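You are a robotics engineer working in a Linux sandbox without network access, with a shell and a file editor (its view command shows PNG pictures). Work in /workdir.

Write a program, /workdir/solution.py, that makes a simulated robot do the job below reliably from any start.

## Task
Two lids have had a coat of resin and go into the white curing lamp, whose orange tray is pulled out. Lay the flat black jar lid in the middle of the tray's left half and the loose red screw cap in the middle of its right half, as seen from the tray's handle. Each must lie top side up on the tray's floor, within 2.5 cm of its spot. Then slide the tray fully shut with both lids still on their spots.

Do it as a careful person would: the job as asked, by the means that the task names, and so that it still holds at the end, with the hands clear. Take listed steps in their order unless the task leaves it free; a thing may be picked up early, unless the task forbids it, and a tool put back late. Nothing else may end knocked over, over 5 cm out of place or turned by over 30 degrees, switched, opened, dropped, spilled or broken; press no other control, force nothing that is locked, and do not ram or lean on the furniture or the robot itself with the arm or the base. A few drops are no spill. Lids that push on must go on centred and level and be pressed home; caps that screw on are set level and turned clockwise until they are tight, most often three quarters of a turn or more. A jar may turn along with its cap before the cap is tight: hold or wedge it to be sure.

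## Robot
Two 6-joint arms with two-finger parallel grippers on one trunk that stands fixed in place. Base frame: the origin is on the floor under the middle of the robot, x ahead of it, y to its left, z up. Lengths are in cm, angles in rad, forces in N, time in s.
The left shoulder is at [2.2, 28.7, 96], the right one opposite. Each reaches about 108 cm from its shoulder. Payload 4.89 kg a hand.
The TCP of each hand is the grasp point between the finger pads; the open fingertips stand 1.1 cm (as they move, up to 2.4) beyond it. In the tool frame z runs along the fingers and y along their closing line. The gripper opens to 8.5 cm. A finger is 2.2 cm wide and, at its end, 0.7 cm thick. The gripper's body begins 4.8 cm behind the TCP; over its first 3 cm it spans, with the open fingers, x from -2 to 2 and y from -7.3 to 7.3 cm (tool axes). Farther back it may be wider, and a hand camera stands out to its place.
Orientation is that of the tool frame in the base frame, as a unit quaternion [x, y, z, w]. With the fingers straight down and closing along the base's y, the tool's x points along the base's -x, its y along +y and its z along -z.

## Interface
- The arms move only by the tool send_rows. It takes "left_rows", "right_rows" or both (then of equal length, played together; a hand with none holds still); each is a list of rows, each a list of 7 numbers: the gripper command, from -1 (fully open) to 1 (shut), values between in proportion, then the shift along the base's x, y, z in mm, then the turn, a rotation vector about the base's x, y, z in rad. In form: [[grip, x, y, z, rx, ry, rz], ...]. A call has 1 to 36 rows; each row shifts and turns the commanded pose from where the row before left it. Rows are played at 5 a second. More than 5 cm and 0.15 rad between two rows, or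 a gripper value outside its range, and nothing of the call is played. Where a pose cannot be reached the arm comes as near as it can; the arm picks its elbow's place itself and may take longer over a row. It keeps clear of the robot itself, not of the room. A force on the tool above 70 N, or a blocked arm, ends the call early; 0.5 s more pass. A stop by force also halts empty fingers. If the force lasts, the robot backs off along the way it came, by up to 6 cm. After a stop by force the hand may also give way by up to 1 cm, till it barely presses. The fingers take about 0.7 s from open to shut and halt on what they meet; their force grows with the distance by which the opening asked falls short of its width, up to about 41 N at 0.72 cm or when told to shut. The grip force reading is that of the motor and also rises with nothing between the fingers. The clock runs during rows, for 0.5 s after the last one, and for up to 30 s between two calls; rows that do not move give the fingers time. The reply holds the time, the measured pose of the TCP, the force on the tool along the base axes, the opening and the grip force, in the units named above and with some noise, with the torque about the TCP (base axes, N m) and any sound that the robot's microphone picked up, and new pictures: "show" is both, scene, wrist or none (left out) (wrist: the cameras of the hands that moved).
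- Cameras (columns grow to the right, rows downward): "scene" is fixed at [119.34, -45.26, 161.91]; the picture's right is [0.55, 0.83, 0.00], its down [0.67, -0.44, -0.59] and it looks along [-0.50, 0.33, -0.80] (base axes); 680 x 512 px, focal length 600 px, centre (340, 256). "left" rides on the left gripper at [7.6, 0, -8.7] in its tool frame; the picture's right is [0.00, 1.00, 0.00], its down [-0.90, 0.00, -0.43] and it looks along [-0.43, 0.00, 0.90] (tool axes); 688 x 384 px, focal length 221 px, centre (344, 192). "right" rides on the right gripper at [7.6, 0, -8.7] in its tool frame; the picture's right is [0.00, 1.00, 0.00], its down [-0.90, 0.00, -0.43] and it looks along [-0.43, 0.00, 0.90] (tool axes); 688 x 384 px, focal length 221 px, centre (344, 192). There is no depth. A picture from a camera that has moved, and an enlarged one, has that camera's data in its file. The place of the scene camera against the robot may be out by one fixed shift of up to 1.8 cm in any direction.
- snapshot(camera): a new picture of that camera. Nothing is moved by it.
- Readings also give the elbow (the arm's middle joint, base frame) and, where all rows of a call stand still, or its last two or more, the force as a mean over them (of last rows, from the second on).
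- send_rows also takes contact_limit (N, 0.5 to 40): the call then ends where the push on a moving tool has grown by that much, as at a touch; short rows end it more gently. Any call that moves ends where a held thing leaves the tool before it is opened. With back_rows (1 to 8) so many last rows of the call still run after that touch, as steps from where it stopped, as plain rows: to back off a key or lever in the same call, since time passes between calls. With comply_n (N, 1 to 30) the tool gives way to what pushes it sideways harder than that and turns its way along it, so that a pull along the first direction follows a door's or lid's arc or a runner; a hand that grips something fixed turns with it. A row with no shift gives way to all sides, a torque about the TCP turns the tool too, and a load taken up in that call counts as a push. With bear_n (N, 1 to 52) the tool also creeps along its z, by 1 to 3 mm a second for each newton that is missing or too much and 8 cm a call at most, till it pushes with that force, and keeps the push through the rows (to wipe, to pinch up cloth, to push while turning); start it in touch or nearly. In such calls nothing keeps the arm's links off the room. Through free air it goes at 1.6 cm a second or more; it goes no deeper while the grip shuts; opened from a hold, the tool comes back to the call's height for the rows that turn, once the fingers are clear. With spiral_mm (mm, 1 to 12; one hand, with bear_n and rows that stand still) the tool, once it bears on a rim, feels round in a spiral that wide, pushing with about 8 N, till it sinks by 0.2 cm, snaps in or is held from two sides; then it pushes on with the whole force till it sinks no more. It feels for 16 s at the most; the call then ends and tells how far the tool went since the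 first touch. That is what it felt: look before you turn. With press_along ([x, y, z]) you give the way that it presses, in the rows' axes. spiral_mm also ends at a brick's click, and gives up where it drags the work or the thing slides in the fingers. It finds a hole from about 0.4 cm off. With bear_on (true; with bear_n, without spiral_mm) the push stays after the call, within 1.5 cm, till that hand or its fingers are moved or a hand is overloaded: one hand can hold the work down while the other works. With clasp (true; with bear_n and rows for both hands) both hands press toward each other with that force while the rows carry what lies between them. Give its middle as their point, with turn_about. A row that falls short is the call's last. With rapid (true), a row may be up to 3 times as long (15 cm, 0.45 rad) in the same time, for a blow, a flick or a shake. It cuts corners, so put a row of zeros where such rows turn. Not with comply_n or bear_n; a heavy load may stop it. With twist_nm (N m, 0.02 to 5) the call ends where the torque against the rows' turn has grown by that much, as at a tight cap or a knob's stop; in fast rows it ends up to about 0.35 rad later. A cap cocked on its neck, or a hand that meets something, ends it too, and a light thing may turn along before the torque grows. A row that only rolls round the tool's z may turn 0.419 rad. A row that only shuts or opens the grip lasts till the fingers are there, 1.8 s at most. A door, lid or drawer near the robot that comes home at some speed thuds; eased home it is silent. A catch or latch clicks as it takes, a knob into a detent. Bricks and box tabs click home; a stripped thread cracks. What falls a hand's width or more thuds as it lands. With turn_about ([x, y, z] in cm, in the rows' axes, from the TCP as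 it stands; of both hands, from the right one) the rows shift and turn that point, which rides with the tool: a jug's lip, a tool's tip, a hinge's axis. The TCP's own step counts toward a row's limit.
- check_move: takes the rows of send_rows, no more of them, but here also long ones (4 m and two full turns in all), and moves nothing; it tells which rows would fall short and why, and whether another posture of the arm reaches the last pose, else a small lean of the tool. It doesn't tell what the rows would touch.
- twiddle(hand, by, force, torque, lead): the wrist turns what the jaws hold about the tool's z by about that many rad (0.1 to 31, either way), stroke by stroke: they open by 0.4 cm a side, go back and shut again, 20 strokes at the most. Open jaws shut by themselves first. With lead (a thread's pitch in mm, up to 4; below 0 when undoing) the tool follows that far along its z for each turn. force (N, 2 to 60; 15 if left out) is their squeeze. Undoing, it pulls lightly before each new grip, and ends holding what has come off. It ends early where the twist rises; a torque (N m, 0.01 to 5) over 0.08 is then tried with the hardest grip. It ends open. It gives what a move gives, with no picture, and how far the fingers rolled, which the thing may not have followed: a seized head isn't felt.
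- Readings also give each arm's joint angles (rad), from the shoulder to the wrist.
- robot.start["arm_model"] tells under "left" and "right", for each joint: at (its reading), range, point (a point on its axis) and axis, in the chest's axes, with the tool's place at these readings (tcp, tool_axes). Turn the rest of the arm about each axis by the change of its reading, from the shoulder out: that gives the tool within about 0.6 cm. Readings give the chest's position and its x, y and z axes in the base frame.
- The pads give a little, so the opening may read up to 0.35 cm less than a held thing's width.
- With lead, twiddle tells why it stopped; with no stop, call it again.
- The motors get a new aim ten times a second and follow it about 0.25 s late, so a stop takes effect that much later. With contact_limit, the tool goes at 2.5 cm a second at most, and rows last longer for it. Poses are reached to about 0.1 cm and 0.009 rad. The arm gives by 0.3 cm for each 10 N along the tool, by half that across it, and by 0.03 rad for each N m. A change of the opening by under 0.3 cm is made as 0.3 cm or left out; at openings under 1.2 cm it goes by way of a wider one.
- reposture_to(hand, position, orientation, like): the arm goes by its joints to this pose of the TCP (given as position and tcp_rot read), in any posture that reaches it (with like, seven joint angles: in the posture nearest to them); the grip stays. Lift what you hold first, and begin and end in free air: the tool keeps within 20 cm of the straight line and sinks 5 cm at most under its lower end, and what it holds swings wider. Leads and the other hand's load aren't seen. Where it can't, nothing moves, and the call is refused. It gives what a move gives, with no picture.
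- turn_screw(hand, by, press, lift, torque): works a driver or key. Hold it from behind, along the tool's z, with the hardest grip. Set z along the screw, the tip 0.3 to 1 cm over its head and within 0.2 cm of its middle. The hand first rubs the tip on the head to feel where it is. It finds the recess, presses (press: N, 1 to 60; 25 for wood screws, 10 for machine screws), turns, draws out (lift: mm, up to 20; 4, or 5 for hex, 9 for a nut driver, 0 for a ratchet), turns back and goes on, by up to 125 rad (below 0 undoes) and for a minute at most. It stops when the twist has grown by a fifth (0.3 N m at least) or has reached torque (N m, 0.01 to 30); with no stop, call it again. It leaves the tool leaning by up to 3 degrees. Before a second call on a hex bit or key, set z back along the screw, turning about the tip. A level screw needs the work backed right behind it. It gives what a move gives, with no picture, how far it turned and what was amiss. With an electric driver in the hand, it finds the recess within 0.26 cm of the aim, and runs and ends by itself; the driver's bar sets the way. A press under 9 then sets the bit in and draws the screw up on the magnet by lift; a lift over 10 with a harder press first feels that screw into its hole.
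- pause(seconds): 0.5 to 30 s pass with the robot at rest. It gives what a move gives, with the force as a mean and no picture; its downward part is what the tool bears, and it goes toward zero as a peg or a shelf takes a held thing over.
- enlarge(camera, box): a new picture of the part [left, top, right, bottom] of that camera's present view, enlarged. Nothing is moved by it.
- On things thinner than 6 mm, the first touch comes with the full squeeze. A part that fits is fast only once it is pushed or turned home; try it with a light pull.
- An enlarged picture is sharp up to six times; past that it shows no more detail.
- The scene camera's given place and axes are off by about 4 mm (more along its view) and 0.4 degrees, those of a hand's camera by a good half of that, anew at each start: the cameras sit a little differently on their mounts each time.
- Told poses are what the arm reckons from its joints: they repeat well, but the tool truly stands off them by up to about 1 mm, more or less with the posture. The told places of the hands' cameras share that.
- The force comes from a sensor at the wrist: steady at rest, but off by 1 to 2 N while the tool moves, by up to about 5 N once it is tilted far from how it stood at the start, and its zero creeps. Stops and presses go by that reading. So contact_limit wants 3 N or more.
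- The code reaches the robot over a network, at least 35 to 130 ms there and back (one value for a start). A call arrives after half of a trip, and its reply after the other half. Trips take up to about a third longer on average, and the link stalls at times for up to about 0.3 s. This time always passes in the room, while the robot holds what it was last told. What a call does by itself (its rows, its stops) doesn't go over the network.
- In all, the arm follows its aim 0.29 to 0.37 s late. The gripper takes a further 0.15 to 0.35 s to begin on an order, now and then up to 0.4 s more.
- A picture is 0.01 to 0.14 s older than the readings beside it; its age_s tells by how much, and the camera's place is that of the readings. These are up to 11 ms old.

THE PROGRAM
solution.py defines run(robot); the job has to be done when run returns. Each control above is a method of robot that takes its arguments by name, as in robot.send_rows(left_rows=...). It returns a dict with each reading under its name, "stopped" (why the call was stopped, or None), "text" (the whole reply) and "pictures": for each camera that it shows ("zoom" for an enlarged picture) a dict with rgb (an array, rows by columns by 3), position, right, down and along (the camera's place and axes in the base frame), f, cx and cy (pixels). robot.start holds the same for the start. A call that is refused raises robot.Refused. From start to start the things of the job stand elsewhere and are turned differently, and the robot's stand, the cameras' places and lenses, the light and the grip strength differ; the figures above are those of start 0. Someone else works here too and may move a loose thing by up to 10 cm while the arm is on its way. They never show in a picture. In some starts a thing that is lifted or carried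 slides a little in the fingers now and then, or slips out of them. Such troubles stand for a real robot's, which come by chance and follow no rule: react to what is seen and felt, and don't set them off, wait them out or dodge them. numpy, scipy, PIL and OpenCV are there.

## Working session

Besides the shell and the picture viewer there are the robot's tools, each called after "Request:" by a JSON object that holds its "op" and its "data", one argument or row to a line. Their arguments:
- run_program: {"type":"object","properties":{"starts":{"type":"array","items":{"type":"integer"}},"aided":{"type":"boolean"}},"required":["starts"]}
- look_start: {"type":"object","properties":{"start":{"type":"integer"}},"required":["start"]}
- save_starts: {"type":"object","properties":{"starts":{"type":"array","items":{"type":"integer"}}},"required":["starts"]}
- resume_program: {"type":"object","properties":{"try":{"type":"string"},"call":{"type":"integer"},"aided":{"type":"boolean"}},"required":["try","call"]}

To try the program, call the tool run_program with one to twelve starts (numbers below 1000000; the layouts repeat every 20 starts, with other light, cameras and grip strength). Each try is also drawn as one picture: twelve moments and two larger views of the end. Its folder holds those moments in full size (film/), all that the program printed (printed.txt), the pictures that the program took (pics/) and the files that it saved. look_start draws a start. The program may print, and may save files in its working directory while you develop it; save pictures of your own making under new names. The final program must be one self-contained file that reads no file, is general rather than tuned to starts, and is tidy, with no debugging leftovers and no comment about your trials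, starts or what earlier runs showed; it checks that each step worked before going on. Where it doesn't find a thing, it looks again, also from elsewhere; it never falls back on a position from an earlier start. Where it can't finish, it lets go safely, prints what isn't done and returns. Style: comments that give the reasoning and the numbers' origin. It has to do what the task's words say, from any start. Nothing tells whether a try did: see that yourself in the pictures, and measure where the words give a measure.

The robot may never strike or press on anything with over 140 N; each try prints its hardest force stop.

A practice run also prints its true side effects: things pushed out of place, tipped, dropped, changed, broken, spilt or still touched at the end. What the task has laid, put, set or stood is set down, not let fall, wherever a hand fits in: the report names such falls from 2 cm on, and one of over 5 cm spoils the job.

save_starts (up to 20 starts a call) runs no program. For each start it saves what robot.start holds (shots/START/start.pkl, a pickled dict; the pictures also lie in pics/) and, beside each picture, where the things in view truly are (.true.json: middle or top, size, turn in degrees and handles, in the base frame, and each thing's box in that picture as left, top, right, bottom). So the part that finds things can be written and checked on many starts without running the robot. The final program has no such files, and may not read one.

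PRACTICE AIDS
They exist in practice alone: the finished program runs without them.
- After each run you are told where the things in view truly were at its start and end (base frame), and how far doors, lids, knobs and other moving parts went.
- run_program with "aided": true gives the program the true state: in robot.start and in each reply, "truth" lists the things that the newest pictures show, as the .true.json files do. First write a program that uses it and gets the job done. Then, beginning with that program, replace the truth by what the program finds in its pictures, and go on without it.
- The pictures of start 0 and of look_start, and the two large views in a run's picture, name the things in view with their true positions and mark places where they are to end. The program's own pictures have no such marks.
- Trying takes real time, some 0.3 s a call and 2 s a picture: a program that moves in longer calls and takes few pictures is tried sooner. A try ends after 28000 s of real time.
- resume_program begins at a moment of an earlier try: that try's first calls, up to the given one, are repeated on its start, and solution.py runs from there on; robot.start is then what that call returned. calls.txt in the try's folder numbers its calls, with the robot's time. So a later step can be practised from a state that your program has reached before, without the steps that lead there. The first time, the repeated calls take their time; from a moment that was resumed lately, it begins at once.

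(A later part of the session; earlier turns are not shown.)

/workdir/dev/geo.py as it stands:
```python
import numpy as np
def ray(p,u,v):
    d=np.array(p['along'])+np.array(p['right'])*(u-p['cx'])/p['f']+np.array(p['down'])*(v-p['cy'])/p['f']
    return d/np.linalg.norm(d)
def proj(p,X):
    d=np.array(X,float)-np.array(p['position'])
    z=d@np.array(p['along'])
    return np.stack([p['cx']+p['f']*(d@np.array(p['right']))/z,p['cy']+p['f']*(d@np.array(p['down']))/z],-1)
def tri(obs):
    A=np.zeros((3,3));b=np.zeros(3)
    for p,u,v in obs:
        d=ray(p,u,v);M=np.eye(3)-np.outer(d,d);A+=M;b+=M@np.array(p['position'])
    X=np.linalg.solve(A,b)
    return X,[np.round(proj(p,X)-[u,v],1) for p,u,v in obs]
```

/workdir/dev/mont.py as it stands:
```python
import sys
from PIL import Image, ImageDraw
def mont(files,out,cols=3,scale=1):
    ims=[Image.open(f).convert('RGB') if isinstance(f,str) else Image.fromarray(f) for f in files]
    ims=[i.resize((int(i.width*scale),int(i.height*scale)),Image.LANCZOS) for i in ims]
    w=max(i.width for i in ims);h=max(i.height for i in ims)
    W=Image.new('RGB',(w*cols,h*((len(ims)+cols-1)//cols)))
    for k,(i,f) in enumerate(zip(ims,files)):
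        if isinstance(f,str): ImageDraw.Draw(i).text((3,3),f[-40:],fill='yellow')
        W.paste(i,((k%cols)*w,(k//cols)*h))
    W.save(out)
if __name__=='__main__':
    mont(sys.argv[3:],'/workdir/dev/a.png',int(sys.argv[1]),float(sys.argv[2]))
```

View /workdir/dev/b.png

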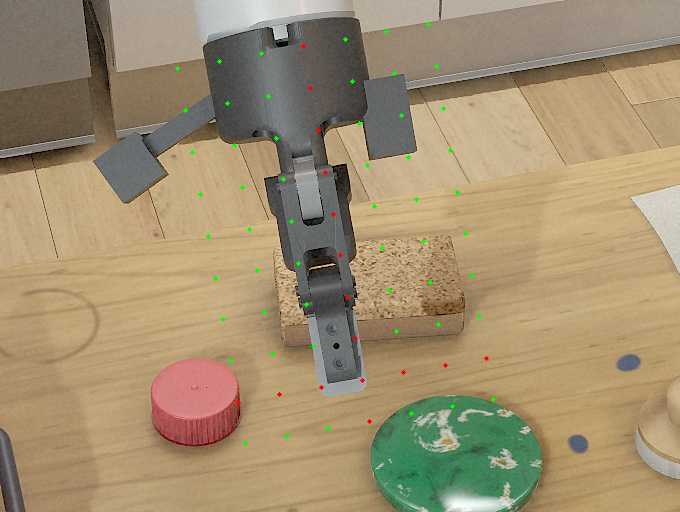

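View /workdir/dev/a.png

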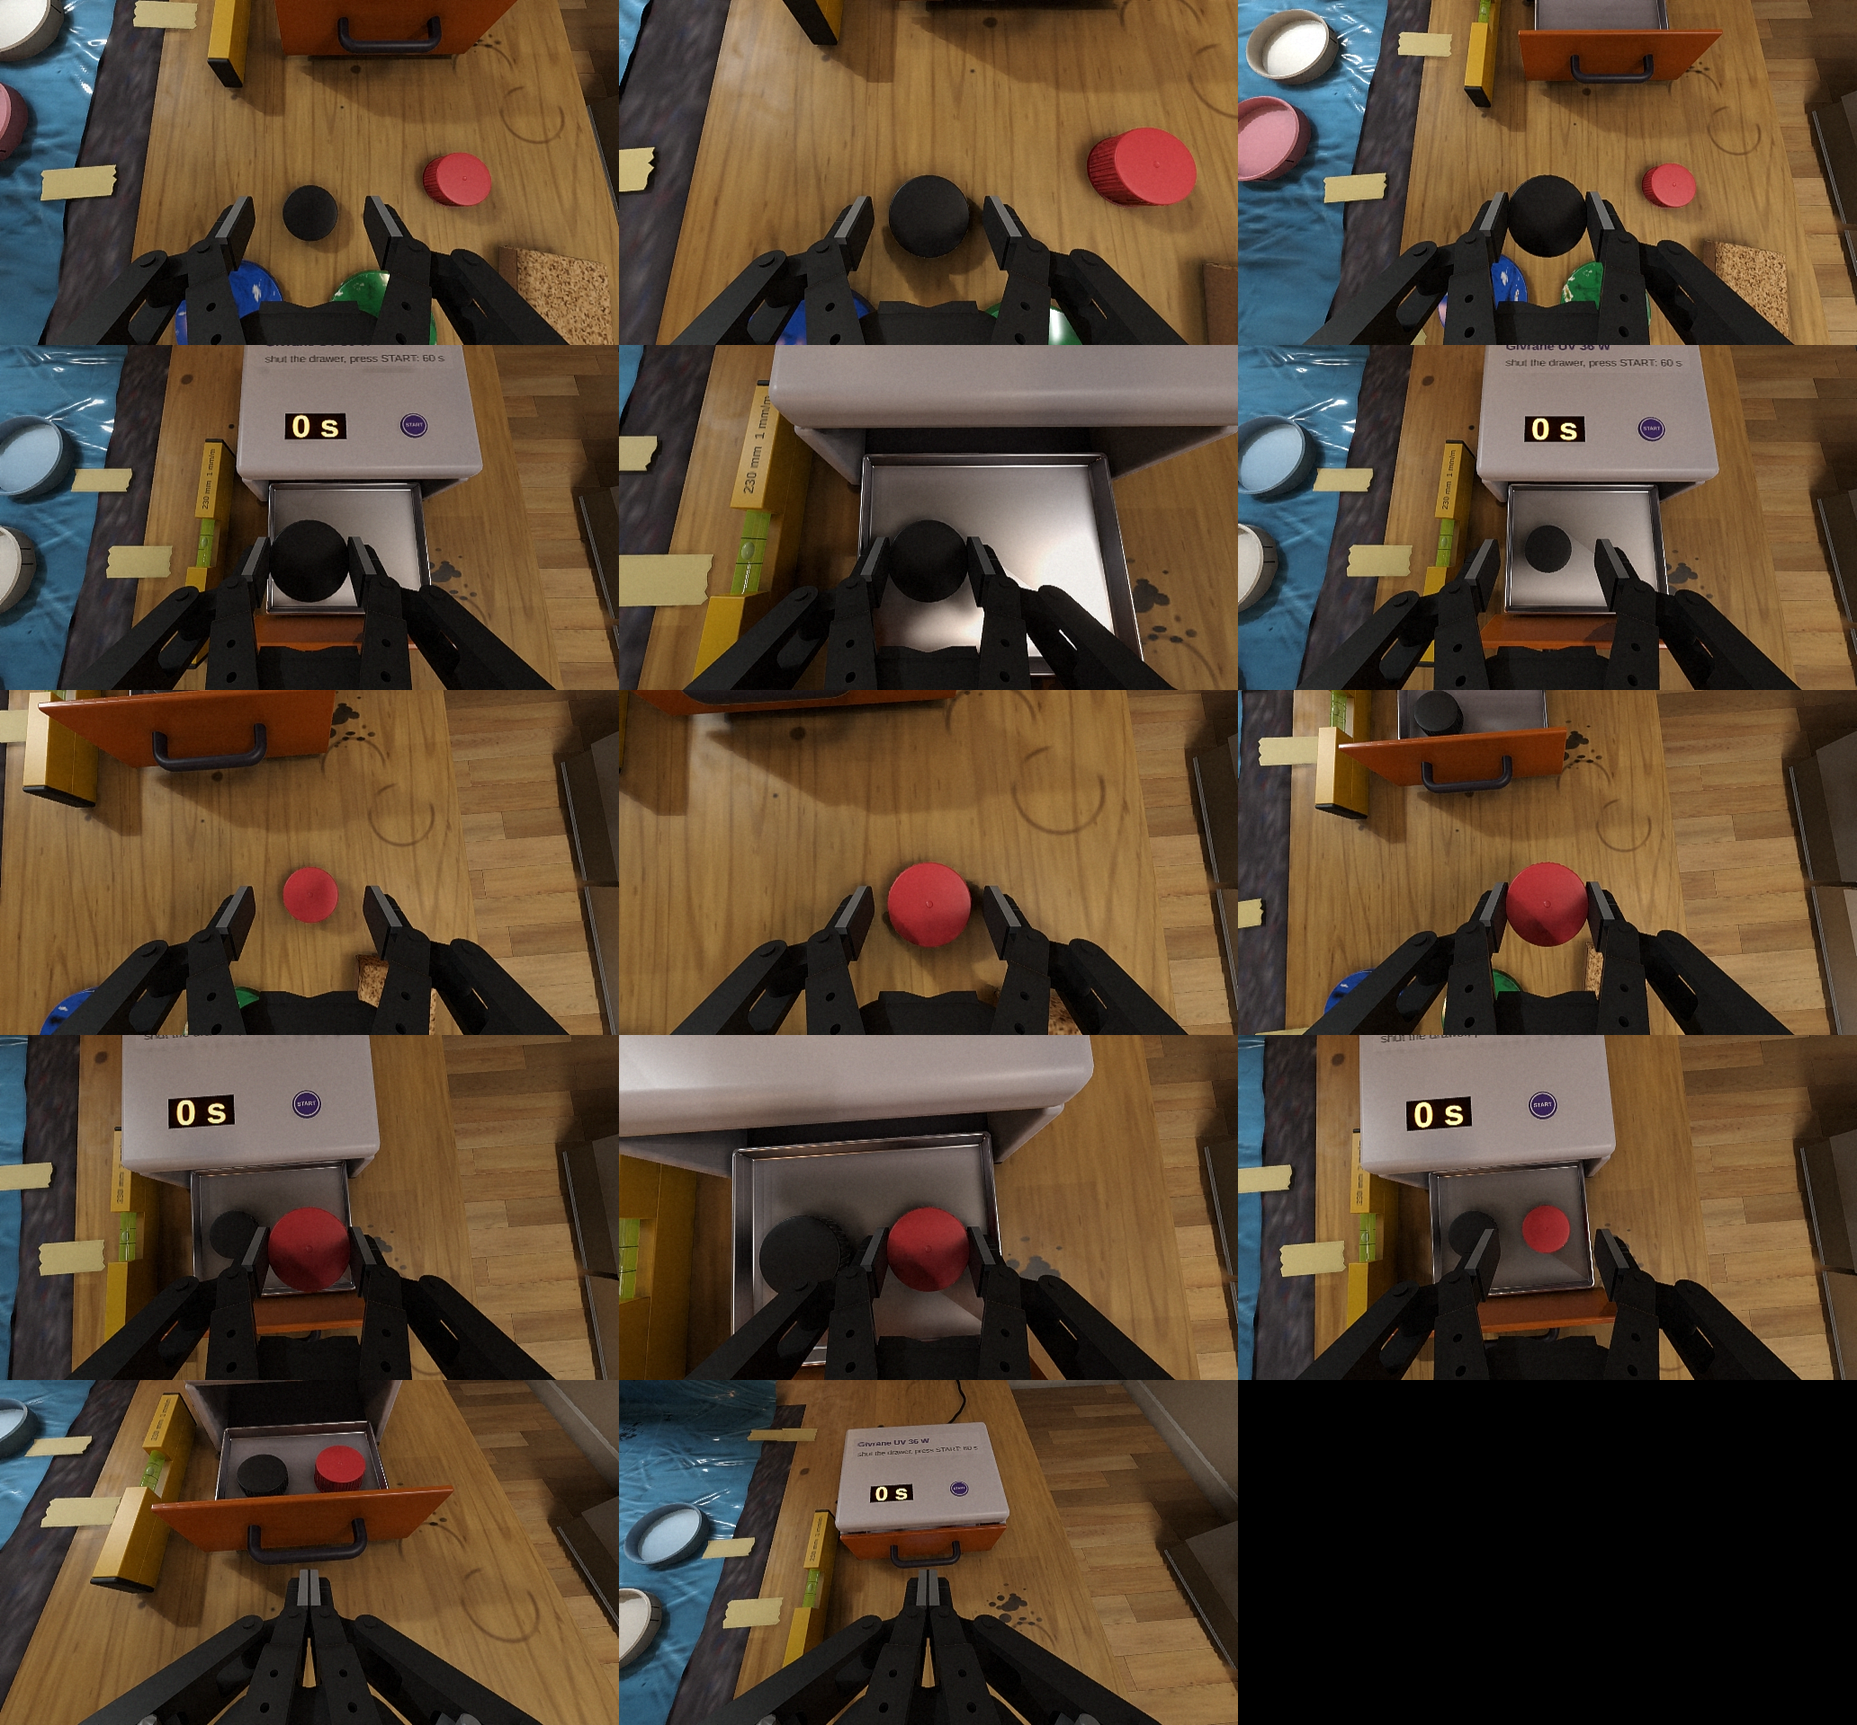

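```bash
cd /workdir && cat > solution.py <<'E'
import numpy as np, pickle
from scipy.spatial.transform import Rotation as Rot
D=np.diag([-1.,1,-1])
def ori(az,tilt,roll=180):
    return Rot.from_euler('z',az,degrees=True)*Rot.from_euler('y',-tilt,degrees=True)*Rot.from_matrix(D)*Rot.from_euler('z',roll,degrees=True)
def run(robot):
    log=[];txt=[]
    try: job(robot,log,txt)
    finally:
        pickle.dump(log,open('log.pkl','wb'));open('steps.txt','w').write('\n'.join(txt))
def job(robot,log,txt):
    st={'r':robot.start,'g':-1}
    T={t['name']:t for t in robot.start['truth']}
    log.append(('start',robot.start))
    def rows(p,R,step):
        r=st['r'];p0=np.array(r['right_position']);R0=Rot.from_quat(r['right_tcp_rot'])
        d=np.array(p)-p0;w=(R*R0.inv()).as_rotvec()
        n=int(max(1,np.ceil(np.linalg.norm(d)/step),np.ceil(np.linalg.norm(w)/.12)))
        return [[st['g'],*(d*10/n),*(w/n)]]*n
    def rep(tag,r):
        st['r']=r;log.append((tag,r))
        T.update({t['name']:t for t in r['truth']})
        txt.append(' '.join(map(str,(tag,r['t'],r['right_position'],'gap',r['right_finger_gap'],r['right_grasp_force'],[(T[n]['centre'],T[n]['tilt']) for n in ('jar lid','resin canister cap')],[l[:110] for l in r['text'].split('\n') if not l.startswith(('left','right','chest','t:'))]))))
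        return r
    def move(tag,p,R,show='none',step=3,**k):
        return rep(tag,robot.send_rows(right_rows=rows(p,R,step)+[[st['g'],0,0,0,0,0,0]]*1,show=show,**k))
    def grip(w,show='none'):
        st['g']=1-2*w/8.5
        return rep('grip',robot.send_rows(right_rows=[[st['g'],0,0,0,0,0,0]]*2,show=show))
    r=robot.start
    move('up',[60,-35,110],Rot.from_quat(r['right_tcp_rot']))
    rep('rep',robot.reposture_to(hand='right',position=[70,-25,108],orientation=ori(-5,30).as_quat().tolist(),like=[0.1,0.5,0,1.5,2.4,1.6,-2.9]))
    H=np.array(T['curing lamp drawer']['handles'][0])
    move('survey',H+[-17,0,22],ori(-3,32),'wrist')
    move('panel',H+[-5,0,9],ori(-3,45),'wrist')
    for name,side,tilt,az in (('jar lid',1,36 if H[0]>94 else 28,0),('resin canister cap',-1,30 if H[0]>94 else 22,-4)):
      for att in range(4):
        R=ori(az,tilt)
        grip(7)
        for k in range(4):
            c=np.array(T[name]['centre'])
            z0=78 if c[0]<H[0]+3 else 79.4
            g=np.array([c[0]-.5,c[1],z0+2.55])
            move('above',[g[0],g[1],91],R)
            move('hover',g+[0,0,6],R,'wrist')
            if np.linalg.norm(c-T[name]['centre'])>.3: continue
            move('down',g,R,'wrist',contact_limit=5)
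            if np.linalg.norm(c-T[name]['centre'])<.3: break
            move('again',g+[0,0,6],R)
        grip(4.4)
        r=move('lift',[g[0],g[1],90.5],R,'wrist',step=2)
        t=H+[9.8,4*side,0];t[2]=79.4+2.55
        if not r['stopped']: r=move('over',[t[0]-.5,t[1],90.5],R,'wrist',step=2)
        if not r['stopped']: r=move('low',t+[0,0,1],R,'wrist',contact_limit=5)
        if r['stopped'] and r['right_finger_gap']<4.8:
            print('LOST',name,r['stopped'])
            p=r['right_position'];move('lost',[p[0],p[1],98],R,'both');continue
        move('set',t+[0,0,-.4],R,step=.1,contact_limit=3)
        grip(6.2)
        move('up',t+[-1,0,9],R,'wrist',step=1.5)
        break
    move('check',H+[3,0,9],ori(-4,35),'both')
    move('back',H+[-6,0,10],ori(-4,45))
    grip(0)
    R=ori(-4,48)
    t=H-R.apply([0,0,2.9])
    move('front',t+[-1.5,0,0],R,'wrist')
    for k in (11.8,13.3):
        r=move('push',t+[k,0,0],R,'wrist' if k>12 else 'none',step=.4 if k<12 else .1,contact_limit=8)
        if r['stopped']:break
    move('back',t+[8,0,1],R)
    move('back',t+[8,0,10],R,'wrist')
E
```

```text
(no output)
```

Request:
{"op": "run_program", "data": {
  "starts": [20,21,22,23,25,26],
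  "aided": true
}}

```text
start 20: the program ran to its end; ended at 86 s after 34 calls; force stops 0; side effects: none; picture: runs/004_start20/film.png
truly, at the start (base frame, cm): jar lid middle [82.0, -10.0, 78.7], turned -90.0 degrees; curing lamp tray top [105.9, -17.0, 79.3], turned -90.0 degrees; resin canister cap middle [85.0, -24.0, 79.0], turned -90.0 degrees; curing lamp drawer middle [103.2, -17.0, 80.8], slid to 12.5 (shut 0.0, open 12.5); spray bottle middle [45.0, 13.0, 91.5], turned -70.0 degrees; sanding block middle [73.0, -30.0, 79.5], turned -10.0 degrees; wax tin middle [57.0, -2.0, 79.2], turned -90.0 degrees; cotton cloth middle [41.2, -24.2, 78.1], its own corners [[28.1, -12.5, 78.1], [29.3, -36.4, 78.1], [53.5, -35.4, 78.1], [52.3, -11.5, 78.1]], 100% lying open; dosing cup middle [49.0, 30.0, 82.1], turned -90.0 degrees; felt polishing pad middle [59.0, -14.0, 80.2], turned -90.0 degrees; stirring stick middle [37.0, -1.0, 78.1], turned -87.0 degrees; resin coaster middle [73.0, -3.0, 78.4], turned -50.0 degrees; resin coaster middle [72.0, -16.0, 78.4], turned -10.0 degrees; stirring stick middle [33.5, -1.0, 78.1], turned -91.0 degrees; stirring stick middle [30.0, -1.0, 78.1], turned -95.0 degrees
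truly, at the end (base frame, cm): jar lid middle [118.9, -13.0, 80.2], turned -90.0 degrees; curing lamp tray top [118.4, -17.0, 79.3], turned -90.0 degrees; resin canister cap middle [118.9, -21.0, 80.5], turned -90.0 degrees; curing lamp drawer middle [115.7, -17.0, 80.8], slid to -0.0 (shut 0.0, open 12.5); start key middle [116.0, -21.5, 87.5], slid to -0.0 (shut 0.0, open 0.2); spirit level middle [107.0, -2.0, 80.0], turned -2.0 degrees; curing lamp middle [120.0, -17.0, 82.7], turned -90.0 degrees; spray bottle middle [45.0, 13.0, 91.5], turned -70.0 degrees; wax tin middle [57.0, -2.0, 79.2], turned -90.0 degrees; dosing cup middle [49.0, 30.0, 82.1], turned -90.0 degrees; resin coaster middle [72.0, -16.0, 78.4], turned -10.0 degrees; sanding block middle [73.0, -30.0, 79.5], turned -10.0 degrees; resin coaster middle [73.0, -3.0, 78.4], turned -50.0 degrees; stirring stick middle [37.0, -1.0, 78.1], turned -87.0 degrees; felt polishing pad middle [59.0, -14.0, 80.2], turned -90.0 degrees; stirring stick middle [33.5, -1.0, 78.1], turned -91.0 degrees
truly, parts that move: curing lamp drawer slides from 0 (shut) to 125 (open) mm: 125 at the start, -0 to 125 on the way, -0 at the end; start key slides from 0 (shut) to 2 (open) mm: -0 at the start, -0 to -0 on the way, -0 at the end

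start 21: the program ran to its end; ended at 85 s after 34 calls; force stops 0; side effects: none; picture: runs/004_start21/film.png
truly, at the start (base frame, cm): jar lid middle [77.0, -10.0, 78.7], turned -90.0 degrees; curing lamp tray top [100.9, -17.0, 79.3], turned -90.0 degrees; resin canister cap middle [80.0, -24.0, 79.0], turned -90.0 degrees; curing lamp drawer middle [98.2, -17.0, 80.8], slid to 12.5 (shut 0.0, open 12.5); spray bottle trigger middle [38.7, 16.4, 100.5], turned to -0.0 degrees (shut 0.0, open 20.0); spray bottle middle [40.0, 13.0, 91.5], turned -70.0 degrees; sanding block middle [68.0, -30.0, 79.5], turned -10.0 degrees; dosing cup middle [44.0, 30.0, 82.1], turned -90.0 degrees; wax tin middle [52.0, -2.0, 79.2], turned -90.0 degrees; resin coaster middle [67.0, -16.0, 78.4], turned -10.0 degrees; felt polishing pad middle [54.0, -14.0, 80.2], turned -90.0 degrees; resin coaster middle [68.0, -3.0, 78.4], turned -50.0 degrees; sponge middle [30.0, 28.0, 79.6]; stirring stick middle [32.0, -1.0, 78.1], turned -87.0 degrees; cotton cloth middle [36.2, -24.2, 78.1], its own corners [[23.1, -12.5, 78.1], [24.3, -36.4, 78.1], [48.5, -35.4, 78.1], [47.3, -11.5, 78.1]], 100% lying open; stirring stick middle [28.5, -1.0, 78.1], turned -91.0 degrees
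truly, at the end (base frame, cm): jar lid middle [113.7, -13.1, 80.2], turned -101.0 degrees; resin canister cap middle [113.9, -21.0, 80.5], turned -90.0 degrees; curing lamp drawer middle [110.7, -17.0, 80.8], slid to -0.0 (shut 0.0, open 12.5); spray bottle trigger middle [38.7, 16.4, 100.5], turned to -0.0 degrees (shut 0.0, open 20.0); start key middle [111.0, -21.5, 87.5], slid to -0.0 (shut 0.0, open 0.2); spirit level middle [102.0, -2.0, 80.0], turned -2.0 degrees; curing lamp middle [115.0, -17.0, 82.7], turned -90.0 degrees; spray bottle middle [40.0, 13.0, 91.5], turned -70.0 degrees; dosing cup middle [44.0, 30.0, 82.1], turned -90.0 degrees; wax tin middle [52.0, -2.0, 79.2], turned -90.0 degrees; resin coaster middle [67.0, -16.0, 78.4], turned -10.0 degrees; sanding block middle [68.0, -30.0, 79.5], turned -10.0 degrees; resin coaster middle [68.0, -3.0, 78.4], turned -50.0 degrees; sponge middle [30.0, 28.0, 79.6]; stirring stick middle [32.0, -1.0, 78.1], turned -87.0 degrees; felt polishing pad middle [54.0, -14.0, 80.2], turned -90.0 degrees
truly, parts that move: curing lamp drawer slides from 0 (shut) to 125 (open) mm: 125 at the start, -0 to 125 on the way, -0 at the end; spray bottle trigger turns from 0 (shut) to 20 (open) degrees: -0 at the start, -0 to -0 on the way, -0 at the end; start key slides from 0 (shut) to 2 (open) mm: -0 at the start, -0 to -0 on the way, -0 at the end

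start 22: the program ran to its end; ended at 83 s after 34 calls; force stops 0; side effects: none; picture: runs/004_start22/film.png
truly, at the start (base frame, cm): jar lid middle [77.0, -5.0, 78.7], turned -90.0 degrees; curing lamp tray top [100.9, -12.0, 79.3], turned -90.0 degrees; resin canister cap middle [80.0, -19.0, 79.0], turned -90.0 degrees; curing lamp drawer middle [98.2, -12.0, 80.8], slid to 12.5 (shut 0.0, open 12.5); spray bottle middle [40.0, 18.0, 91.5], turned -70.0 degrees; wax tin middle [52.0, 3.0, 79.2], turned -90.0 degrees; sanding block middle [68.0, -25.0, 79.5], turned -10.0 degrees; resin coaster middle [68.0, 2.0, 78.4], turned -50.0 degrees; felt polishing pad middle [54.0, -9.0, 80.2], turned -90.0 degrees; dosing cup middle [44.0, 35.0, 82.1], turned -90.0 degrees; stirring stick middle [32.0, 4.0, 78.1], turned -87.0 degrees; resin coaster middle [67.0, -11.0, 78.4], turned -10.0 degrees; stirring stick middle [28.5, 4.0, 78.1], turned -91.0 degrees; cotton cloth middle [36.2, -19.2, 78.1], its own corners [[23.1, -7.5, 78.1], [24.3, -31.4, 78.1], [48.5, -30.4, 78.1], [47.3, -6.5, 78.1]], 100% lying open; stirring stick middle [25.0, 4.0, 78.1], turned -95.0 degrees
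truly, at the end (base frame, cm): jar lid middle [113.9, -7.9, 80.2], turned -90.0 degrees; curing lamp tray top [113.4, -12.0, 79.3], turned -90.0 degrees; resin canister cap middle [113.9, -15.9, 80.5], turned -90.0 degrees; curing lamp drawer middle [110.7, -12.0, 80.8], slid to -0.0 (shut 0.0, open 12.5); start key middle [111.0, -16.5, 87.5], slid to -0.0 (shut 0.0, open 0.2); spirit level middle [102.0, 3.0, 80.0], turned -2.0 degrees; curing lamp middle [115.0, -12.0, 82.7], turned -90.0 degrees; spray bottle middle [40.0, 18.0, 91.5], turned -70.0 degrees; wax tin middle [52.0, 3.0, 79.2], turned -90.0 degrees; resin coaster middle [68.0, 2.0, 78.4], turned -50.0 degrees; felt polishing pad middle [54.0, -9.0, 80.2], turned -90.0 degrees; resin coaster middle [67.0, -11.0, 78.4], turned -10.0 degrees; sanding block middle [68.0, -25.0, 79.5], turned -10.0 degrees; dosing cup middle [44.0, 35.0, 82.1], turned -90.0 degrees; stirring stick middle [32.0, 4.0, 78.1], turned -87.0 degrees; stirring stick middle [28.5, 4.0, 78.1], turned -91.0 degrees
truly, parts that move: curing lamp drawer slides from 0 (shut) to 125 (open) mm: 125 at the start, -0 to 125 on the way, -0 at the end; start key slides from 0 (shut) to 2 (open) mm: -0 at the start, -0 to -0 on the way, -0 at the end

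start 23: the program ran to its end; ended at 100 s after 42 calls; force stops 0; side effects: none; picture: runs/004_start23/film.png
truly, at the start (base frame, cm): jar lid middle [77.0, -5.0, 78.7], turned -90.0 degrees; curing lamp tray top [100.9, -12.0, 79.3], turned -90.0 degrees; resin canister cap middle [80.0, -19.0, 79.0], turned -90.0 degrees; curing lamp drawer middle [98.2, -12.0, 80.8], slid to 12.5 (shut 0.0, open 12.5); spray bottle middle [40.0, 18.0, 91.5], turned -70.0 degrees; wax tin middle [52.0, 3.0, 79.2], turned -90.0 degrees; sanding block middle [68.0, -25.0, 79.5], turned -10.0 degrees; resin coaster middle [68.0, 2.0, 78.4], turned -50.0 degrees; cotton cloth middle [36.2, -19.2, 78.1], its own corners [[23.1, -7.5, 78.1], [24.3, -31.4, 78.1], [48.5, -30.4, 78.1], [47.3, -6.5, 78.1]], 100% lying open; felt polishing pad middle [54.0, -9.0, 80.2], turned -90.0 degrees; dosing cup middle [44.0, 35.0, 82.1], turned -90.0 degrees; resin coaster middle [67.0, -11.0, 78.4], turned -10.0 degrees; stirring stick middle [32.0, 4.0, 78.1], turned -87.0 degrees; stirring stick middle [28.5, 4.0, 78.1], turned -91.0 degrees; coaster mould middle [86.0, 30.0, 79.1], turned -90.0 degrees; stirring stick middle [25.0, 4.0, 78.1], turned -95.0 degrees
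truly, at the end (base frame, cm): jar lid middle [113.9, -8.0, 80.2], turned -90.0 degrees; curing lamp tray top [113.4, -12.0, 79.3], turned -90.0 degrees; resin canister cap middle [113.8, -16.0, 80.5], turned -70.0 degrees; curing lamp drawer middle [110.7, -12.0, 80.8], slid to -0.0 (shut 0.0, open 12.5); start key middle [111.0, -16.5, 87.5], slid to -0.0 (shut 0.0, open 0.2); spirit level middle [102.0, 3.0, 80.0], turned -2.0 degrees; curing lamp middle [115.0, -12.0, 82.7], turned -90.0 degrees; spray bottle middle [40.0, 18.0, 91.5], turned -70.0 degrees; wax tin middle [52.0, 3.0, 79.2], turned -90.0 degrees; resin coaster middle [68.0, 2.0, 78.4], turned -50.0 degrees; felt polishing pad middle [54.0, -9.0, 80.2], turned -90.0 degrees; dosing cup middle [44.0, 35.0, 82.1], turned -90.0 degrees; resin coaster middle [67.0, -11.0, 78.4], turned -10.0 degrees; sanding block middle [68.0, -25.0, 79.5], turned -10.0 degrees; stirring stick middle [32.0, 4.0, 78.1], turned -87.0 degrees; stirring stick middle [28.5, 4.0, 78.1], turned -91.0 degrees
truly, parts that move: curing lamp drawer slides from 0 (shut) to 125 (open) mm: 125 at the start, -0 to 125 on the way, -0 at the end; start key slides from 0 (shut) to 2 (open) mm: -0 at the start, -0 to -0 on the way, -0 at the end
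LOST resin canister cap stopped in row 6 (right hand): the held thing left the tool; the commanded pose is now the measured one

start 25: the program ran to its end; ended at 86 s after 34 calls; force stops 0; side effects: none; picture: runs/004_start25/film.png
truly, at the start (base frame, cm): jar lid middle [77.0, -10.0, 78.7], turned -90.0 degrees; curing lamp tray top [100.9, -17.0, 79.3], turned -90.0 degrees; resin canister cap middle [80.0, -24.0, 79.0], turned -90.0 degrees; curing lamp drawer middle [98.2, -17.0, 80.8], slid to 12.5 (shut 0.0, open 12.5); spray bottle trigger middle [38.7, 16.4, 100.5], turned to -0.0 degrees (shut 0.0, open 20.0); spray bottle middle [40.0, 13.0, 91.5], turned -70.0 degrees; wax tin middle [52.0, -2.0, 79.2], turned -90.0 degrees; resin coaster middle [68.0, -3.0, 78.4], turned -50.0 degrees; sanding block middle [68.0, -30.0, 79.5], turned -10.0 degrees; dosing cup middle [44.0, 30.0, 82.1], turned -90.0 degrees; felt polishing pad middle [54.0, -14.0, 80.2], turned -90.0 degrees; stirring stick middle [32.0, -1.0, 78.1], turned -87.0 degrees; resin coaster middle [67.0, -16.0, 78.4], turned -10.0 degrees; stirring stick middle [28.5, -1.0, 78.1], turned -91.0 degrees; sponge middle [30.0, 28.0, 79.6]; stirring stick middle [25.0, -1.0, 78.1], turned -95.0 degrees
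truly, at the end (base frame, cm): resin canister cap middle [114.0, -21.1, 80.5], turned -90.0 degrees; curing lamp drawer middle [110.7, -17.0, 80.8], slid to -0.0 (shut 0.0, open 12.5); start key middle [111.0, -21.5, 87.5], slid to -0.0 (shut 0.0, open 0.2); spray bottle trigger middle [38.7, 16.4, 100.5], turned to -0.0 degrees (shut 0.0, open 20.0); curing lamp middle [115.0, -17.0, 82.7], turned -90.0 degrees; spirit level middle [102.0, -2.0, 80.0], turned -2.0 degrees; spray bottle middle [40.0, 13.0, 91.5], turned -70.0 degrees; wax tin middle [52.0, -2.0, 79.2], turned -90.0 degrees; resin coaster middle [68.0, -3.0, 78.4], turned -50.0 degrees; dosing cup middle [44.0, 30.0, 82.1], turned -90.0 degrees; resin coaster middle [67.0, -16.0, 78.4], turned -10.0 degrees; felt polishing pad middle [54.0, -14.0, 80.2], turned -90.0 degrees; sanding block middle [68.0, -30.0, 79.5], turned -10.0 degrees; stirring stick middle [32.0, -1.0, 78.1], turned -87.0 degrees; stirring stick middle [28.5, -1.0, 78.1], turned -91.0 degrees; sponge middle [30.0, 28.0, 79.6]
truly, parts that move: curing lamp drawer slides from 0 (shut) to 125 (open) mm: 125 at the start, -0 to 125 on the way, -0 at the end; spray bottle trigger turns from 0 (shut) to 20 (open) degrees: -0 at the start, -0 to -0 on the way, -0 at the end; start key slides from 0 (shut) to 2 (open) mm: -0 at the start, -0 to -0 on the way, -0 at the end

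start 26: the program ran to its end; ended at 85 s after 34 calls; force stops 0; side effects: none; picture: runs/004_start26/film.png
truly, at the start (base frame, cm): jar lid middle [77.0, -5.0, 78.7], turned -90.0 degrees; curing lamp tray top [100.9, -12.0, 79.3], turned -90.0 degrees; resin canister cap middle [80.0, -19.0, 79.0], turned -90.0 degrees; curing lamp drawer middle [98.2, -12.0, 80.8], slid to 12.5 (shut 0.0, open 12.5); spray bottle middle [40.0, 18.0, 91.5], turned -70.0 degrees; wax tin middle [52.0, 3.0, 79.2], turned -90.0 degrees; resin coaster middle [68.0, 2.0, 78.4], turned -50.0 degrees; felt polishing pad middle [54.0, -9.0, 80.2], turned -90.0 degrees; sanding block middle [68.0, -25.0, 79.5], turned -10.0 degrees; dosing cup middle [44.0, 35.0, 82.1], turned -90.0 degrees; stirring stick middle [32.0, 4.0, 78.1], turned -87.0 degrees; resin coaster middle [67.0, -11.0, 78.4], turned -10.0 degrees; stirring stick middle [28.5, 4.0, 78.1], turned -91.0 degrees; stirring stick middle [25.0, 4.0, 78.1], turned -95.0 degrees; sponge middle [30.0, 33.0, 79.6]; cotton cloth middle [36.2, -19.2, 78.1], its own corners [[23.1, -7.5, 78.1], [24.3, -31.4, 78.1], [48.5, -30.4, 78.1], [47.3, -6.5, 78.1]], 100% lying open
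truly, at the end (base frame, cm): jar lid middle [114.0, -7.9, 80.2], turned -90.0 degrees; resin canister cap middle [113.9, -16.0, 80.5], turned -90.0 degrees; curing lamp drawer middle [110.7, -12.0, 80.8], slid to -0.0 (shut 0.0, open 12.5); start key middle [111.0, -16.5, 87.5], slid to -0.0 (shut 0.0, open 0.2); spray bottle middle [40.0, 18.0, 91.5], turned -70.0 degrees; wax tin middle [52.0, 3.0, 79.2], turned -90.0 degrees; spirit level middle [102.0, 3.0, 80.0], turned -2.0 degrees; curing lamp middle [115.0, -12.0, 82.7], turned -90.0 degrees; resin coaster middle [68.0, 2.0, 78.4], turned -50.0 degrees; felt polishing pad middle [54.0, -9.0, 80.2], turned -90.0 degrees; dosing cup middle [44.0, 35.0, 82.1], turned -90.0 degrees; stirring stick middle [32.0, 4.0, 78.1], turned -87.0 degrees; resin coaster middle [67.0, -11.0, 78.4], turned -10.0 degrees; stirring stick middle [28.5, 4.0, 78.1], turned -91.0 degrees; sanding block middle [68.0, -25.0, 79.5], turned -10.0 degrees; sponge middle [30.0, 33.0, 79.6]
truly, parts that move: curing lamp drawer slides from 0 (shut) to 125 (open) mm: 125 at the start, -0 to 125 on the way, -0 at the end; start key slides from 0 (shut) to 2 (open) mm: -0 at the start, -0 to -0 on the way, -0 at the end
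```

```bash
cd /workdir; sed -n 4,16p runs/004_start21/steps.txt | cut -c1-200; echo; sed -n 16,36p runs/004_start23/steps.txt| cut -c1-230; for n in 20 22 25 26; do echo $n; grep -E "^(down|lift|over|low)" runs/004_start$n/steps.txt | cut -c1-120; done; du -sh runs; df -h . | tail -1
```

```text
panel 9.5 [86.09, -17.04, 92.0] gap 8.51 0.1 [([77.0, -10.0, 78.7], 0), ([80.0, -24.0, 79.0], 0)] []
grip 11.1 [86.09, -17.03, 91.99] gap 7.03 0.0 [([77.0, -10.0, 78.7], 0), ([80.0, -24.0, 79.0], 0)] []
above 12.9 [76.53, -10.0, 91.03] gap 7.03 0.0 [([77.0, -10.0, 78.7], 0), ([80.0, -24.0, 79.0], 0)] []
hover 14.2 [76.46, -9.95, 86.53] gap 7.03 0.0 [([77.0, -10.0, 78.7], 0), ([80.0, -24.0, 79.0], 0)] []
down 17.6 [76.53, -10.0, 80.56] gap 7.03 0.0 [([77.0, -10.0, 78.7], 0), ([80.0, -24.0, 79.0], 0)] []
grip 19.4 [76.53, -10.0, 80.55] gap 5.07 25.0 [([77.0, -10.0, 78.8], 0), ([80.0, -24.0, 79.0], 0)] []
lift 21.4 [76.5, -10.03, 90.49] gap 5.07 24.6 [([77.0, -10.1, 88.7], 0), ([80.0, -24.0, 79.0], 0)] []
over 25.0 [100.43, -13.03, 90.5] gap 5.0 21.6 [([100.8, -13.1, 88.8], 0), ([80.0, -24.0, 79.0], 0)] []
low 29.2 [100.85, -13.04, 82.99] gap 5.0 21.4 [([101.2, -13.1, 81.3], 0), ([80.0, -24.0, 79.0], 0)] []
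set 32.7 [100.85, -13.03, 81.92] gap 5.0 21.2 [([101.2, -13.1, 80.2], 0), ([80.0, -24.0, 79.0], 0)] ['stopped in row 14 (right hand): the force on the tool changed by as much as was asked; the command
grip 34.2 [100.85, -13.03, 81.92] gap 6.22 0.1 [([101.2, -13.1, 80.2], 0), ([80.0, -24.0, 79.0], 0)] []
up 36.6 [99.9, -13.0, 90.92] gap 6.22 0.2 [([101.2, -13.1, 80.2], 0), ([80.0, -24.0, 79.0], 0)] []
grip 38.2 [99.9, -13.0, 90.94] gap 6.99 0.0 [([101.2, -13.1, 80.2], 0), ([80.0, -24.0, 79.0], 0)] []

grip 38.1 [99.88, -8.0, 90.93] gap 6.99 0.1 [([101.4, -8.0, 80.2], 0), ([80.0, -19.0, 79.0], 0)] []
above 40.6 [79.42, -19.03, 91.04] gap 6.99 0.1 [([101.4, -8.0, 80.2], 0), ([80.0, -19.0, 79.0], 0)] []
hover 41.9 [79.57, -18.97, 86.54] gap 6.99 0.0 [([101.4, -8.0, 80.2], 0), ([80.0, -19.0, 79.0], 0)] []
down 45.2 [79.48, -18.97, 80.52] gap 6.99 0.0 [([101.4, -8.0, 80.2], 0), ([80.0, -19.0, 79.0], 0)] []
grip 47.6 [79.47, -18.97, 80.52] gap 5.07 22.6 [([101.4, -8.0, 80.2], 0), ([80.0, -18.9, 79.1], 0)] []
lift 49.5 [79.53, -19.1, 90.54] gap 5.07 22.6 [([101.4, -8.0, 80.2], 0), ([80.1, -19.1, 89.1], 0)] []
over 51.3 [90.56, -17.43, 90.48] gap 4.39 0.1 [([101.4, -8.0, 80.2], 0), ([84.4, -19.6, 79.0], 0)] ['heard: thud', 'stopped in row 6 (right hand): the held thing left the tool; the commanded pose is now the measured one']
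lost 52.8 [90.59, -17.43, 98.04] gap 4.39 0.1 [([101.4, -8.0, 80.2], 0), ([84.4, -19.6, 79.0], 0)] []
grip 54.3 [90.58, -17.44, 98.04] gap 6.99 0.1 [([101.4, -8.0, 80.2], 0), ([84.4, -19.6, 79.0], 0)] []
above 56.0 [83.87, -19.56, 91.0] gap 6.99 0.0 [([101.4, -8.0, 80.2], 0), ([84.4, -19.6, 79.0], 0)] []
hover 57.3 [83.9, -19.56, 86.5] gap 6.99 0.0 [([101.4, -8.0, 80.2], 0), ([84.4, -19.6, 79.0], 0)] []
down 60.6 [83.94, -19.64, 80.58] gap 6.99 0.1 [([101.4, -8.0, 80.2], 0), ([84.4, -19.6, 79.0], 0)] []
grip 63.0 [83.94, -19.65, 80.57] gap 5.07 22.9 [([101.4, -8.0, 80.2], 0), ([84.4, -19.6, 79.1], 0)] []
lift 64.9 [83.9, -19.6, 90.51] gap 5.07 23.2 [([101.4, -8.0, 80.2], 0), ([84.3, -19.6, 89.0], 0)] []
over 67.6 [100.32, -15.98, 90.48] gap 5.07 22.5 [([101.4, -8.0, 80.2], 0), ([100.7, -16.0, 89.0], 0)] []
low 71.5 [100.87, -16.02, 82.96] gap 5.07 22.5 [([101.4, -8.0, 80.2], 0), ([101.3, -16.0, 81.5], 1)] []
set 75.2 [100.9, -16.05, 82.01] gap 5.07 22.4 [([101.4, -8.0, 80.2], 0), ([101.3, -16.0, 80.5], 0)] ['stopped in row 16 (right hand): the force on the tool changed by as much as was asked; the commanded pose now ']
grip 76.8 [100.91, -16.05, 82.01] gap 6.19 0.1 [([101.4, -8.0, 80.2], 0), ([101.3, -16.0, 80.5], 0)] []
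up 78.8 [99.91, -16.0, 90.89] gap 6.19 0.1 [([101.4, -8.0, 80.2], 0), ([101.3, -16.0, 80.5], 0)] []
check 80.4 [94.07, -12.02, 92.05] gap 6.19 0.1 [([101.4, -8.0, 80.2], 0), ([101.3, -16.0, 80.5], 0)] []
back 82.1 [85.11, -12.03, 93.0] gap 6.19 0.0 [([101.4, -8.0, 80.2], 0), ([101.3, -16.0, 80.5], 0)] []
20
down 18.5 [81.5, -9.99, 80.58] gap 7.0 0.1 [([82.0, -10.0, 78.7], 0), ([85.0, -24.0, 79.0], 0)] []
lift 22.2 [81.49, -10.02, 90.53] gap 5.08 13.1 [([82.0, -10.0, 88.7], 0), ([85.0, -24.0, 79.0], 0)] []
over 25.8 [105.38, -12.96, 90.49] gap 5.08 13.2 [([105.9, -12.9, 88.7], 0), ([85.0, -24.0, 79.0], 0)] []
low 29.8 [105.91, -12.98, 83.01] gap 5.08 13.3 [([106.4, -13.0, 81.2], 0), ([85.0, -24.0, 79.0], 0)] []
down 46.4 [84.52, -24.04, 80.52] gap 7.0 0.1 [([106.4, -13.0, 80.2], 0), ([85.0, -24.0, 79.0], 0)] []
lift 50.2 [84.5, -23.97, 90.57] gap 5.08 12.9 [([106.4, -13.0, 80.2], 0), ([85.0, -24.0, 89.1], 1)] []
over 53.4 [105.41, -20.98, 90.4] gap 5.08 13.5 [([106.4, -13.0, 80.2], 0), ([105.9, -21.0, 88.9], 0)] []
low 57.4 [105.86, -21.04, 82.97] gap 5.08 13.5 [([106.4, -13.0, 80.2], 0), ([106.4, -21.1, 81.5], 0)] []
22
down 17.1 [76.51, -4.95, 80.54] gap 7.0 0.0 [([77.0, -5.0, 78.7], 0), ([80.0, -19.0, 79.0], 0)] []
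lift 21.1 [76.46, -4.98, 90.52] gap 5.08 16.0 [([77.0, -4.9, 88.8], 1), ([80.0, -19.0, 79.0], 0)] []
over 24.6 [100.38, -7.97, 90.5] gap 5.08 15.4 [([100.9, -7.8, 88.7], 0), ([80.0, -19.0, 79.0], 0)] []
low 28.5 [100.97, -8.02, 82.9] gap 5.08 15.5 [([101.5, -7.9, 81.2], 0), ([80.0, -19.0, 79.0], 0)] []
down 43.7 [79.47, -18.97, 80.54] gap 7.0 0.1 [([101.4, -7.9, 80.2], 0), ([80.0, -19.0, 79.0], 0)] []
lift 47.8 [79.54, -19.05, 90.5] gap 5.08 15.7 [([101.4, -7.9, 80.2], 0), ([80.1, -19.0, 89.0], 0)] []
over 50.9 [100.48, -15.93, 90.47] gap 5.08 15.4 [([101.4, -7.9, 80.2], 0), ([101.0, -15.8, 89.0], 0)] []
low 54.8 [100.85, -16.04, 82.97] gap 5.08 15.1 [([101.4, -7.9, 80.2], 0), ([101.4, -15.9, 81.5], 0)] []
25
down 18.8 [76.53, -9.99, 80.57] gap 6.99 0.0 [([77.0, -10.0, 78.7], 0), ([80.0, -24.0, 79.0], 0)] []
lift 22.6 [76.48, -10.01, 90.54] gap 5.09 18.4 [([77.0, -10.1, 88.7], 0), ([80.0, -24.0, 79.0], 0)] []
over 26.2 [100.4, -13.0, 90.55] gap 5.09 19.3 [([100.9, -13.0, 88.7], 0), ([80.0, -24.0, 79.0], 0)] []
low 30.2 [100.88, -13.01, 82.95] gap 5.09 19.6 [([101.4, -13.1, 81.1], 0), ([80.0, -24.0, 79.0], 0)] []
down 46.2 [79.5, -23.99, 80.6] gap 6.99 0.0 [([101.4, -13.1, 80.2], 0), ([80.0, -24.0, 79.0], 0)] []
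lift 50.7 [79.49, -24.03, 90.46] gap 5.09 17.2 [([101.4, -13.1, 80.2], 0), ([80.0, -24.1, 88.9], 0)] []
over 54.0 [100.4, -20.9, 90.5] gap 5.09 17.3 [([101.4, -13.1, 80.2], 0), ([100.9, -21.0, 89.0], 1)] []
low 58.0 [100.95, -21.02, 82.95] gap 5.09 17.5 [([101.4, -13.1, 80.2], 0), ([101.5, -21.1, 81.4], 0)] []
26
down 17.8 [76.48, -4.99, 80.55] gap 7.0 0.1 [([77.0, -5.0, 78.7], 0), ([80.0, -19.0, 79.0], 0)] []
lift 22.1 [76.5, -5.0, 90.53] gap 5.08 23.7 [([77.0, -5.0, 88.7], 0), ([80.0, -19.0, 79.0], 0)] []
over 25.6 [100.39, -8.05, 90.51] gap 5.08 24.1 [([100.9, -8.0, 88.7], 0), ([80.0, -19.0, 79.0], 0)] []
low 29.6 [100.92, -7.98, 82.98] gap 5.08 23.8 [([101.4, -8.0, 81.2], 0), ([80.0, -19.0, 79.0], 0)] []
down 45.5 [79.47, -19.0, 80.55] gap 7.0 0.0 [([101.5, -7.9, 80.2], 0), ([80.0, -19.0, 79.0], 0)] []
lift 49.9 [79.43, -19.0, 90.46] gap 5.08 24.7 [([101.5, -7.9, 80.2], 0), ([79.9, -19.0, 89.0], 1)] []
over 53.0 [100.48, -16.02, 90.5] gap 5.08 23.7 [([101.5, -7.9, 80.2], 0), ([101.0, -16.1, 89.0], 0)] []
low 57.0 [100.92, -15.96, 82.92] gap 5.08 24.1 [([101.5, -7.9, 80.2], 0), ([101.4, -16.0, 81.4], 0)] []
252M	runs
/dev/vda        252G  1.7G   80G   3% /
```

```bash
cd /workdir
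cat > dev/t3.py <<'E'
import pickle,sys,cv2,json,glob
sys.path.insert(0,'dev')
from geo import *
from mont import mont
np.set_printoptions(precision=2,suppress=True,linewidth=200)
def samp(p,X):
    u,v=proj(p,X).astype(int)
    if not(2<u<p['rgb'].shape[1]-3 and 2<v<p['rgb'].shape[0]-3): return np.zeros(3,int)
    return p['rgb'][v-1:v+2,u-1:u+2].reshape(-1,3).mean(0).astype(int)
ims=[]
for f in sorted(glob.glob('runs/004*/log.pkl')):
    L=pickle.load(open(f,'rb'));T={}
    for tag,r in L:
        T.update({t['name']:t for t in r['truth']})
        if tag in('survey','check'):
            p=r['pictures']['right'];H=np.array(T['curing lamp drawer']['handles'][0])
            print(f[9:16],tag,'lid',samp(p,np.add(T['jar lid']['centre'],[0,0,.7])),'cap',samp(p,np.add(T['resin canister cap']['centre'],[0,0,1])),'panel',samp(p,H+[2.8,-7,-1]),'wood',samp(p,H+[-10,0,-5]),'shade',samp(p,H+[1.5,-7,-5]),'tray',samp(p,H+[14,0,-3.6]))
        if tag in('survey','panel','check'): ims.append(r['pictures']['right']['rgb'][:,100:600])
mont(ims,'dev/a.png',6,.66)
for n in range(20):
    s=pickle.load(open(f'shots/{n}/start.pkl','rb'))
    T={t['name']:t for c in('scene','left','right') for t in json.load(open(f'shots/{n}/pics/000_{c}.true.json'))['things']}
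    c=np.array(T['jar lid']['centre'])
    o=[]
    for k in('right','left'):
        p=s['pictures'][k];w=samp(p,c+[-17,-1 if k=='left' else -12,-.7])+1e-3
        o+=[k,w.astype(int),np.log(w[1:]/w[0]),'fing',p['rgb'][350:370,470:490].reshape(-1,3).mean(0).round(),p['rgb'][350:370,470:490,1].std().round(1)]
    print(n,*o)
E
python3 dev/t3.py
```

```text
start20 survey lid [27 26 25] cap [189  69  69] panel [104  43   7] wood [156 124  69] shade [103  71  34] tray [95 86 83]
start20 check lid [24 24 22] cap [155  47  47] panel [78 77 73] wood [22 22 20] shade [29 25 21] tray [80 72 66]
start21 survey lid [23 20 18] cap [168  54  53] panel [95 34  4] wood [133  94  49] shade [87 55 26] tray [91 74 71]
start21 check lid [23 19 17] cap [146  38  37] panel [72 64 59] wood [21 18 16] shade [27 19 15] tray [82 67 60]
start22 survey lid [25 23 21] cap [179  60  60] panel [101  38   4] wood [143 107  57] shade [102  67  32] tray [90 77 73]
start22 check lid [25 22 21] cap [157  44  43] panel [80 75 70] wood [24 23 20] shade [28 23 18] tray [83 70 64]
start23 survey lid [22 23 20] cap [172  59  59] panel [96 37  3] wood [135 104  54] shade [94 63 31] tray [93 82 77]
start23 check lid [23 21 21] cap [151  40  40] panel [73 71 64] wood [20 19 16] shade [28 22 19] tray [80 70 62]
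start25 survey lid [30 27 26] cap [199  66  66] panel [118  46   6] wood [162 121  65] shade [120  80  39] tray [110  94  90]
start25 check lid [31 28 26] cap [186  50  49] panel [93 88 81] wood [27 25 23] shade [36 29 24] tray [98 83 75]
start26 survey lid [25 24 22] cap [185  67  67] panel [103  40   6] wood [153 119  66] shade [106  72  35] tray [87 76 73]
start26 check lid [22 20 20] cap [153  44  44] panel [22 21 17] wood [114  85  44] shade [26 22 18] tray [75 67 61]
0 right [134  96  57] [-0.33 -0.85] fing [25. 20. 14.] 1.8 left [131  96  50] [-0.31 -0.96] fing [15. 13.  9.] 1.9
1 right [124  90  50] [-0.32 -0.91] fing [16. 13.  9.] 5.5 left [161 122  66] [-0.28 -0.89] fing [21. 18. 15.] 5.9
2 right [135 100  59] [-0.3  -0.83] fing [12.  9.  7.] 3.7 left [146 108  57] [-0.3  -0.94] fing [20. 17. 14.] 3.3
3 right [148 110  61] [-0.3  -0.89] fing [20. 17. 13.] 6.6 left [152 111  60] [-0.31 -0.93] fing [24. 19. 15.] 2.7
4 right [152 115  63] [-0.28 -0.88] fing [15. 13.  9.] 4.2 left [157 121  69] [-0.26 -0.82] fing [16. 13. 11.] 7.7
5 right [136 105  61] [-0.26 -0.8 ] fing [16. 13.  9.] 6.3 left [150 113  58] [-0.28 -0.95] fing [19. 16. 12.] 0.7
6 right [131  99  56] [-0.28 -0.85] fing [17. 14. 10.] 2.3 left [105  95  55] [-0.1  -0.65] fing [13. 15. 13.] 4.4
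7 right [122  89  50] [-0.32 -0.89] fing [16. 12.  9.] 5.3 left [160 121  65] [-0.28 -0.9 ] fing [20. 17. 14.] 4.9
8 right [117  83  45] [-0.34 -0.96] fing [16. 12.  8.] 2.8 left [133 101  53] [-0.28 -0.92] fing [15. 13. 11.] 6.0
9 right [137 104  60] [-0.28 -0.83] fing [18. 15. 11.] 1.3 left [160 122  66] [-0.27 -0.89] fing [34. 47. 53.] 52.8
10 right [131  99  53] [-0.28 -0.9 ] fing [21. 17. 12.] 0.9 left [135 107  56] [-0.23 -0.88] fing [17. 16. 12.] 1.3
11 right [130  95  53] [-0.31 -0.9 ] fing [21. 17. 12.] 2.6 left [167 120  61] [-0.33 -1.01] fing [22. 18. 13.] 5.6
12 right [139 108  65] [-0.25 -0.76] fing [17. 14. 10.] 2.8 left [144 105  53] [-0.32 -1.  ] fing [20. 16. 13.] 11.1
13 right [147 114  67] [-0.25 -0.79] fing [19. 15. 11.] 5.9 left [117  89  46] [-0.27 -0.93] fing [12. 11.  8.] 1.8
14 right [141 108  66] [-0.27 -0.76] fing [24. 20. 16.] 1.4 left [149 111  60] [-0.29 -0.91] fing [20. 17. 13.] 7.6
15 right [143 108  63] [-0.28 -0.82] fing [20. 16. 12.] 1.6 left [133 102  54] [-0.27 -0.9 ] fing [18. 16. 13.] 4.1
16 right [148 112  65] [-0.28 -0.82] fing [66. 47. 28.] 37.6 left [163 122  64] [-0.29 -0.93] fing [21. 17. 13.] 3.7
17 right [155 125  76] [-0.22 -0.71] fing [16. 13. 10.] 0.8 left [165 128  74] [-0.25 -0.8 ] fing [20. 17. 13.] 5.7
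18 right [120  88  49] [-0.31 -0.9 ] fing [16. 13.  9.] 1.4 left [154 116  63] [-0.28 -0.89] fing [21. 17. 14.] 5.3
19 right [153 119  65] [-0.25 -0.86] fing [23. 19. 14.] 10.7 left [123  94  49] [-0.27 -0.92] fing [15. 13. 10.] 4.9
```

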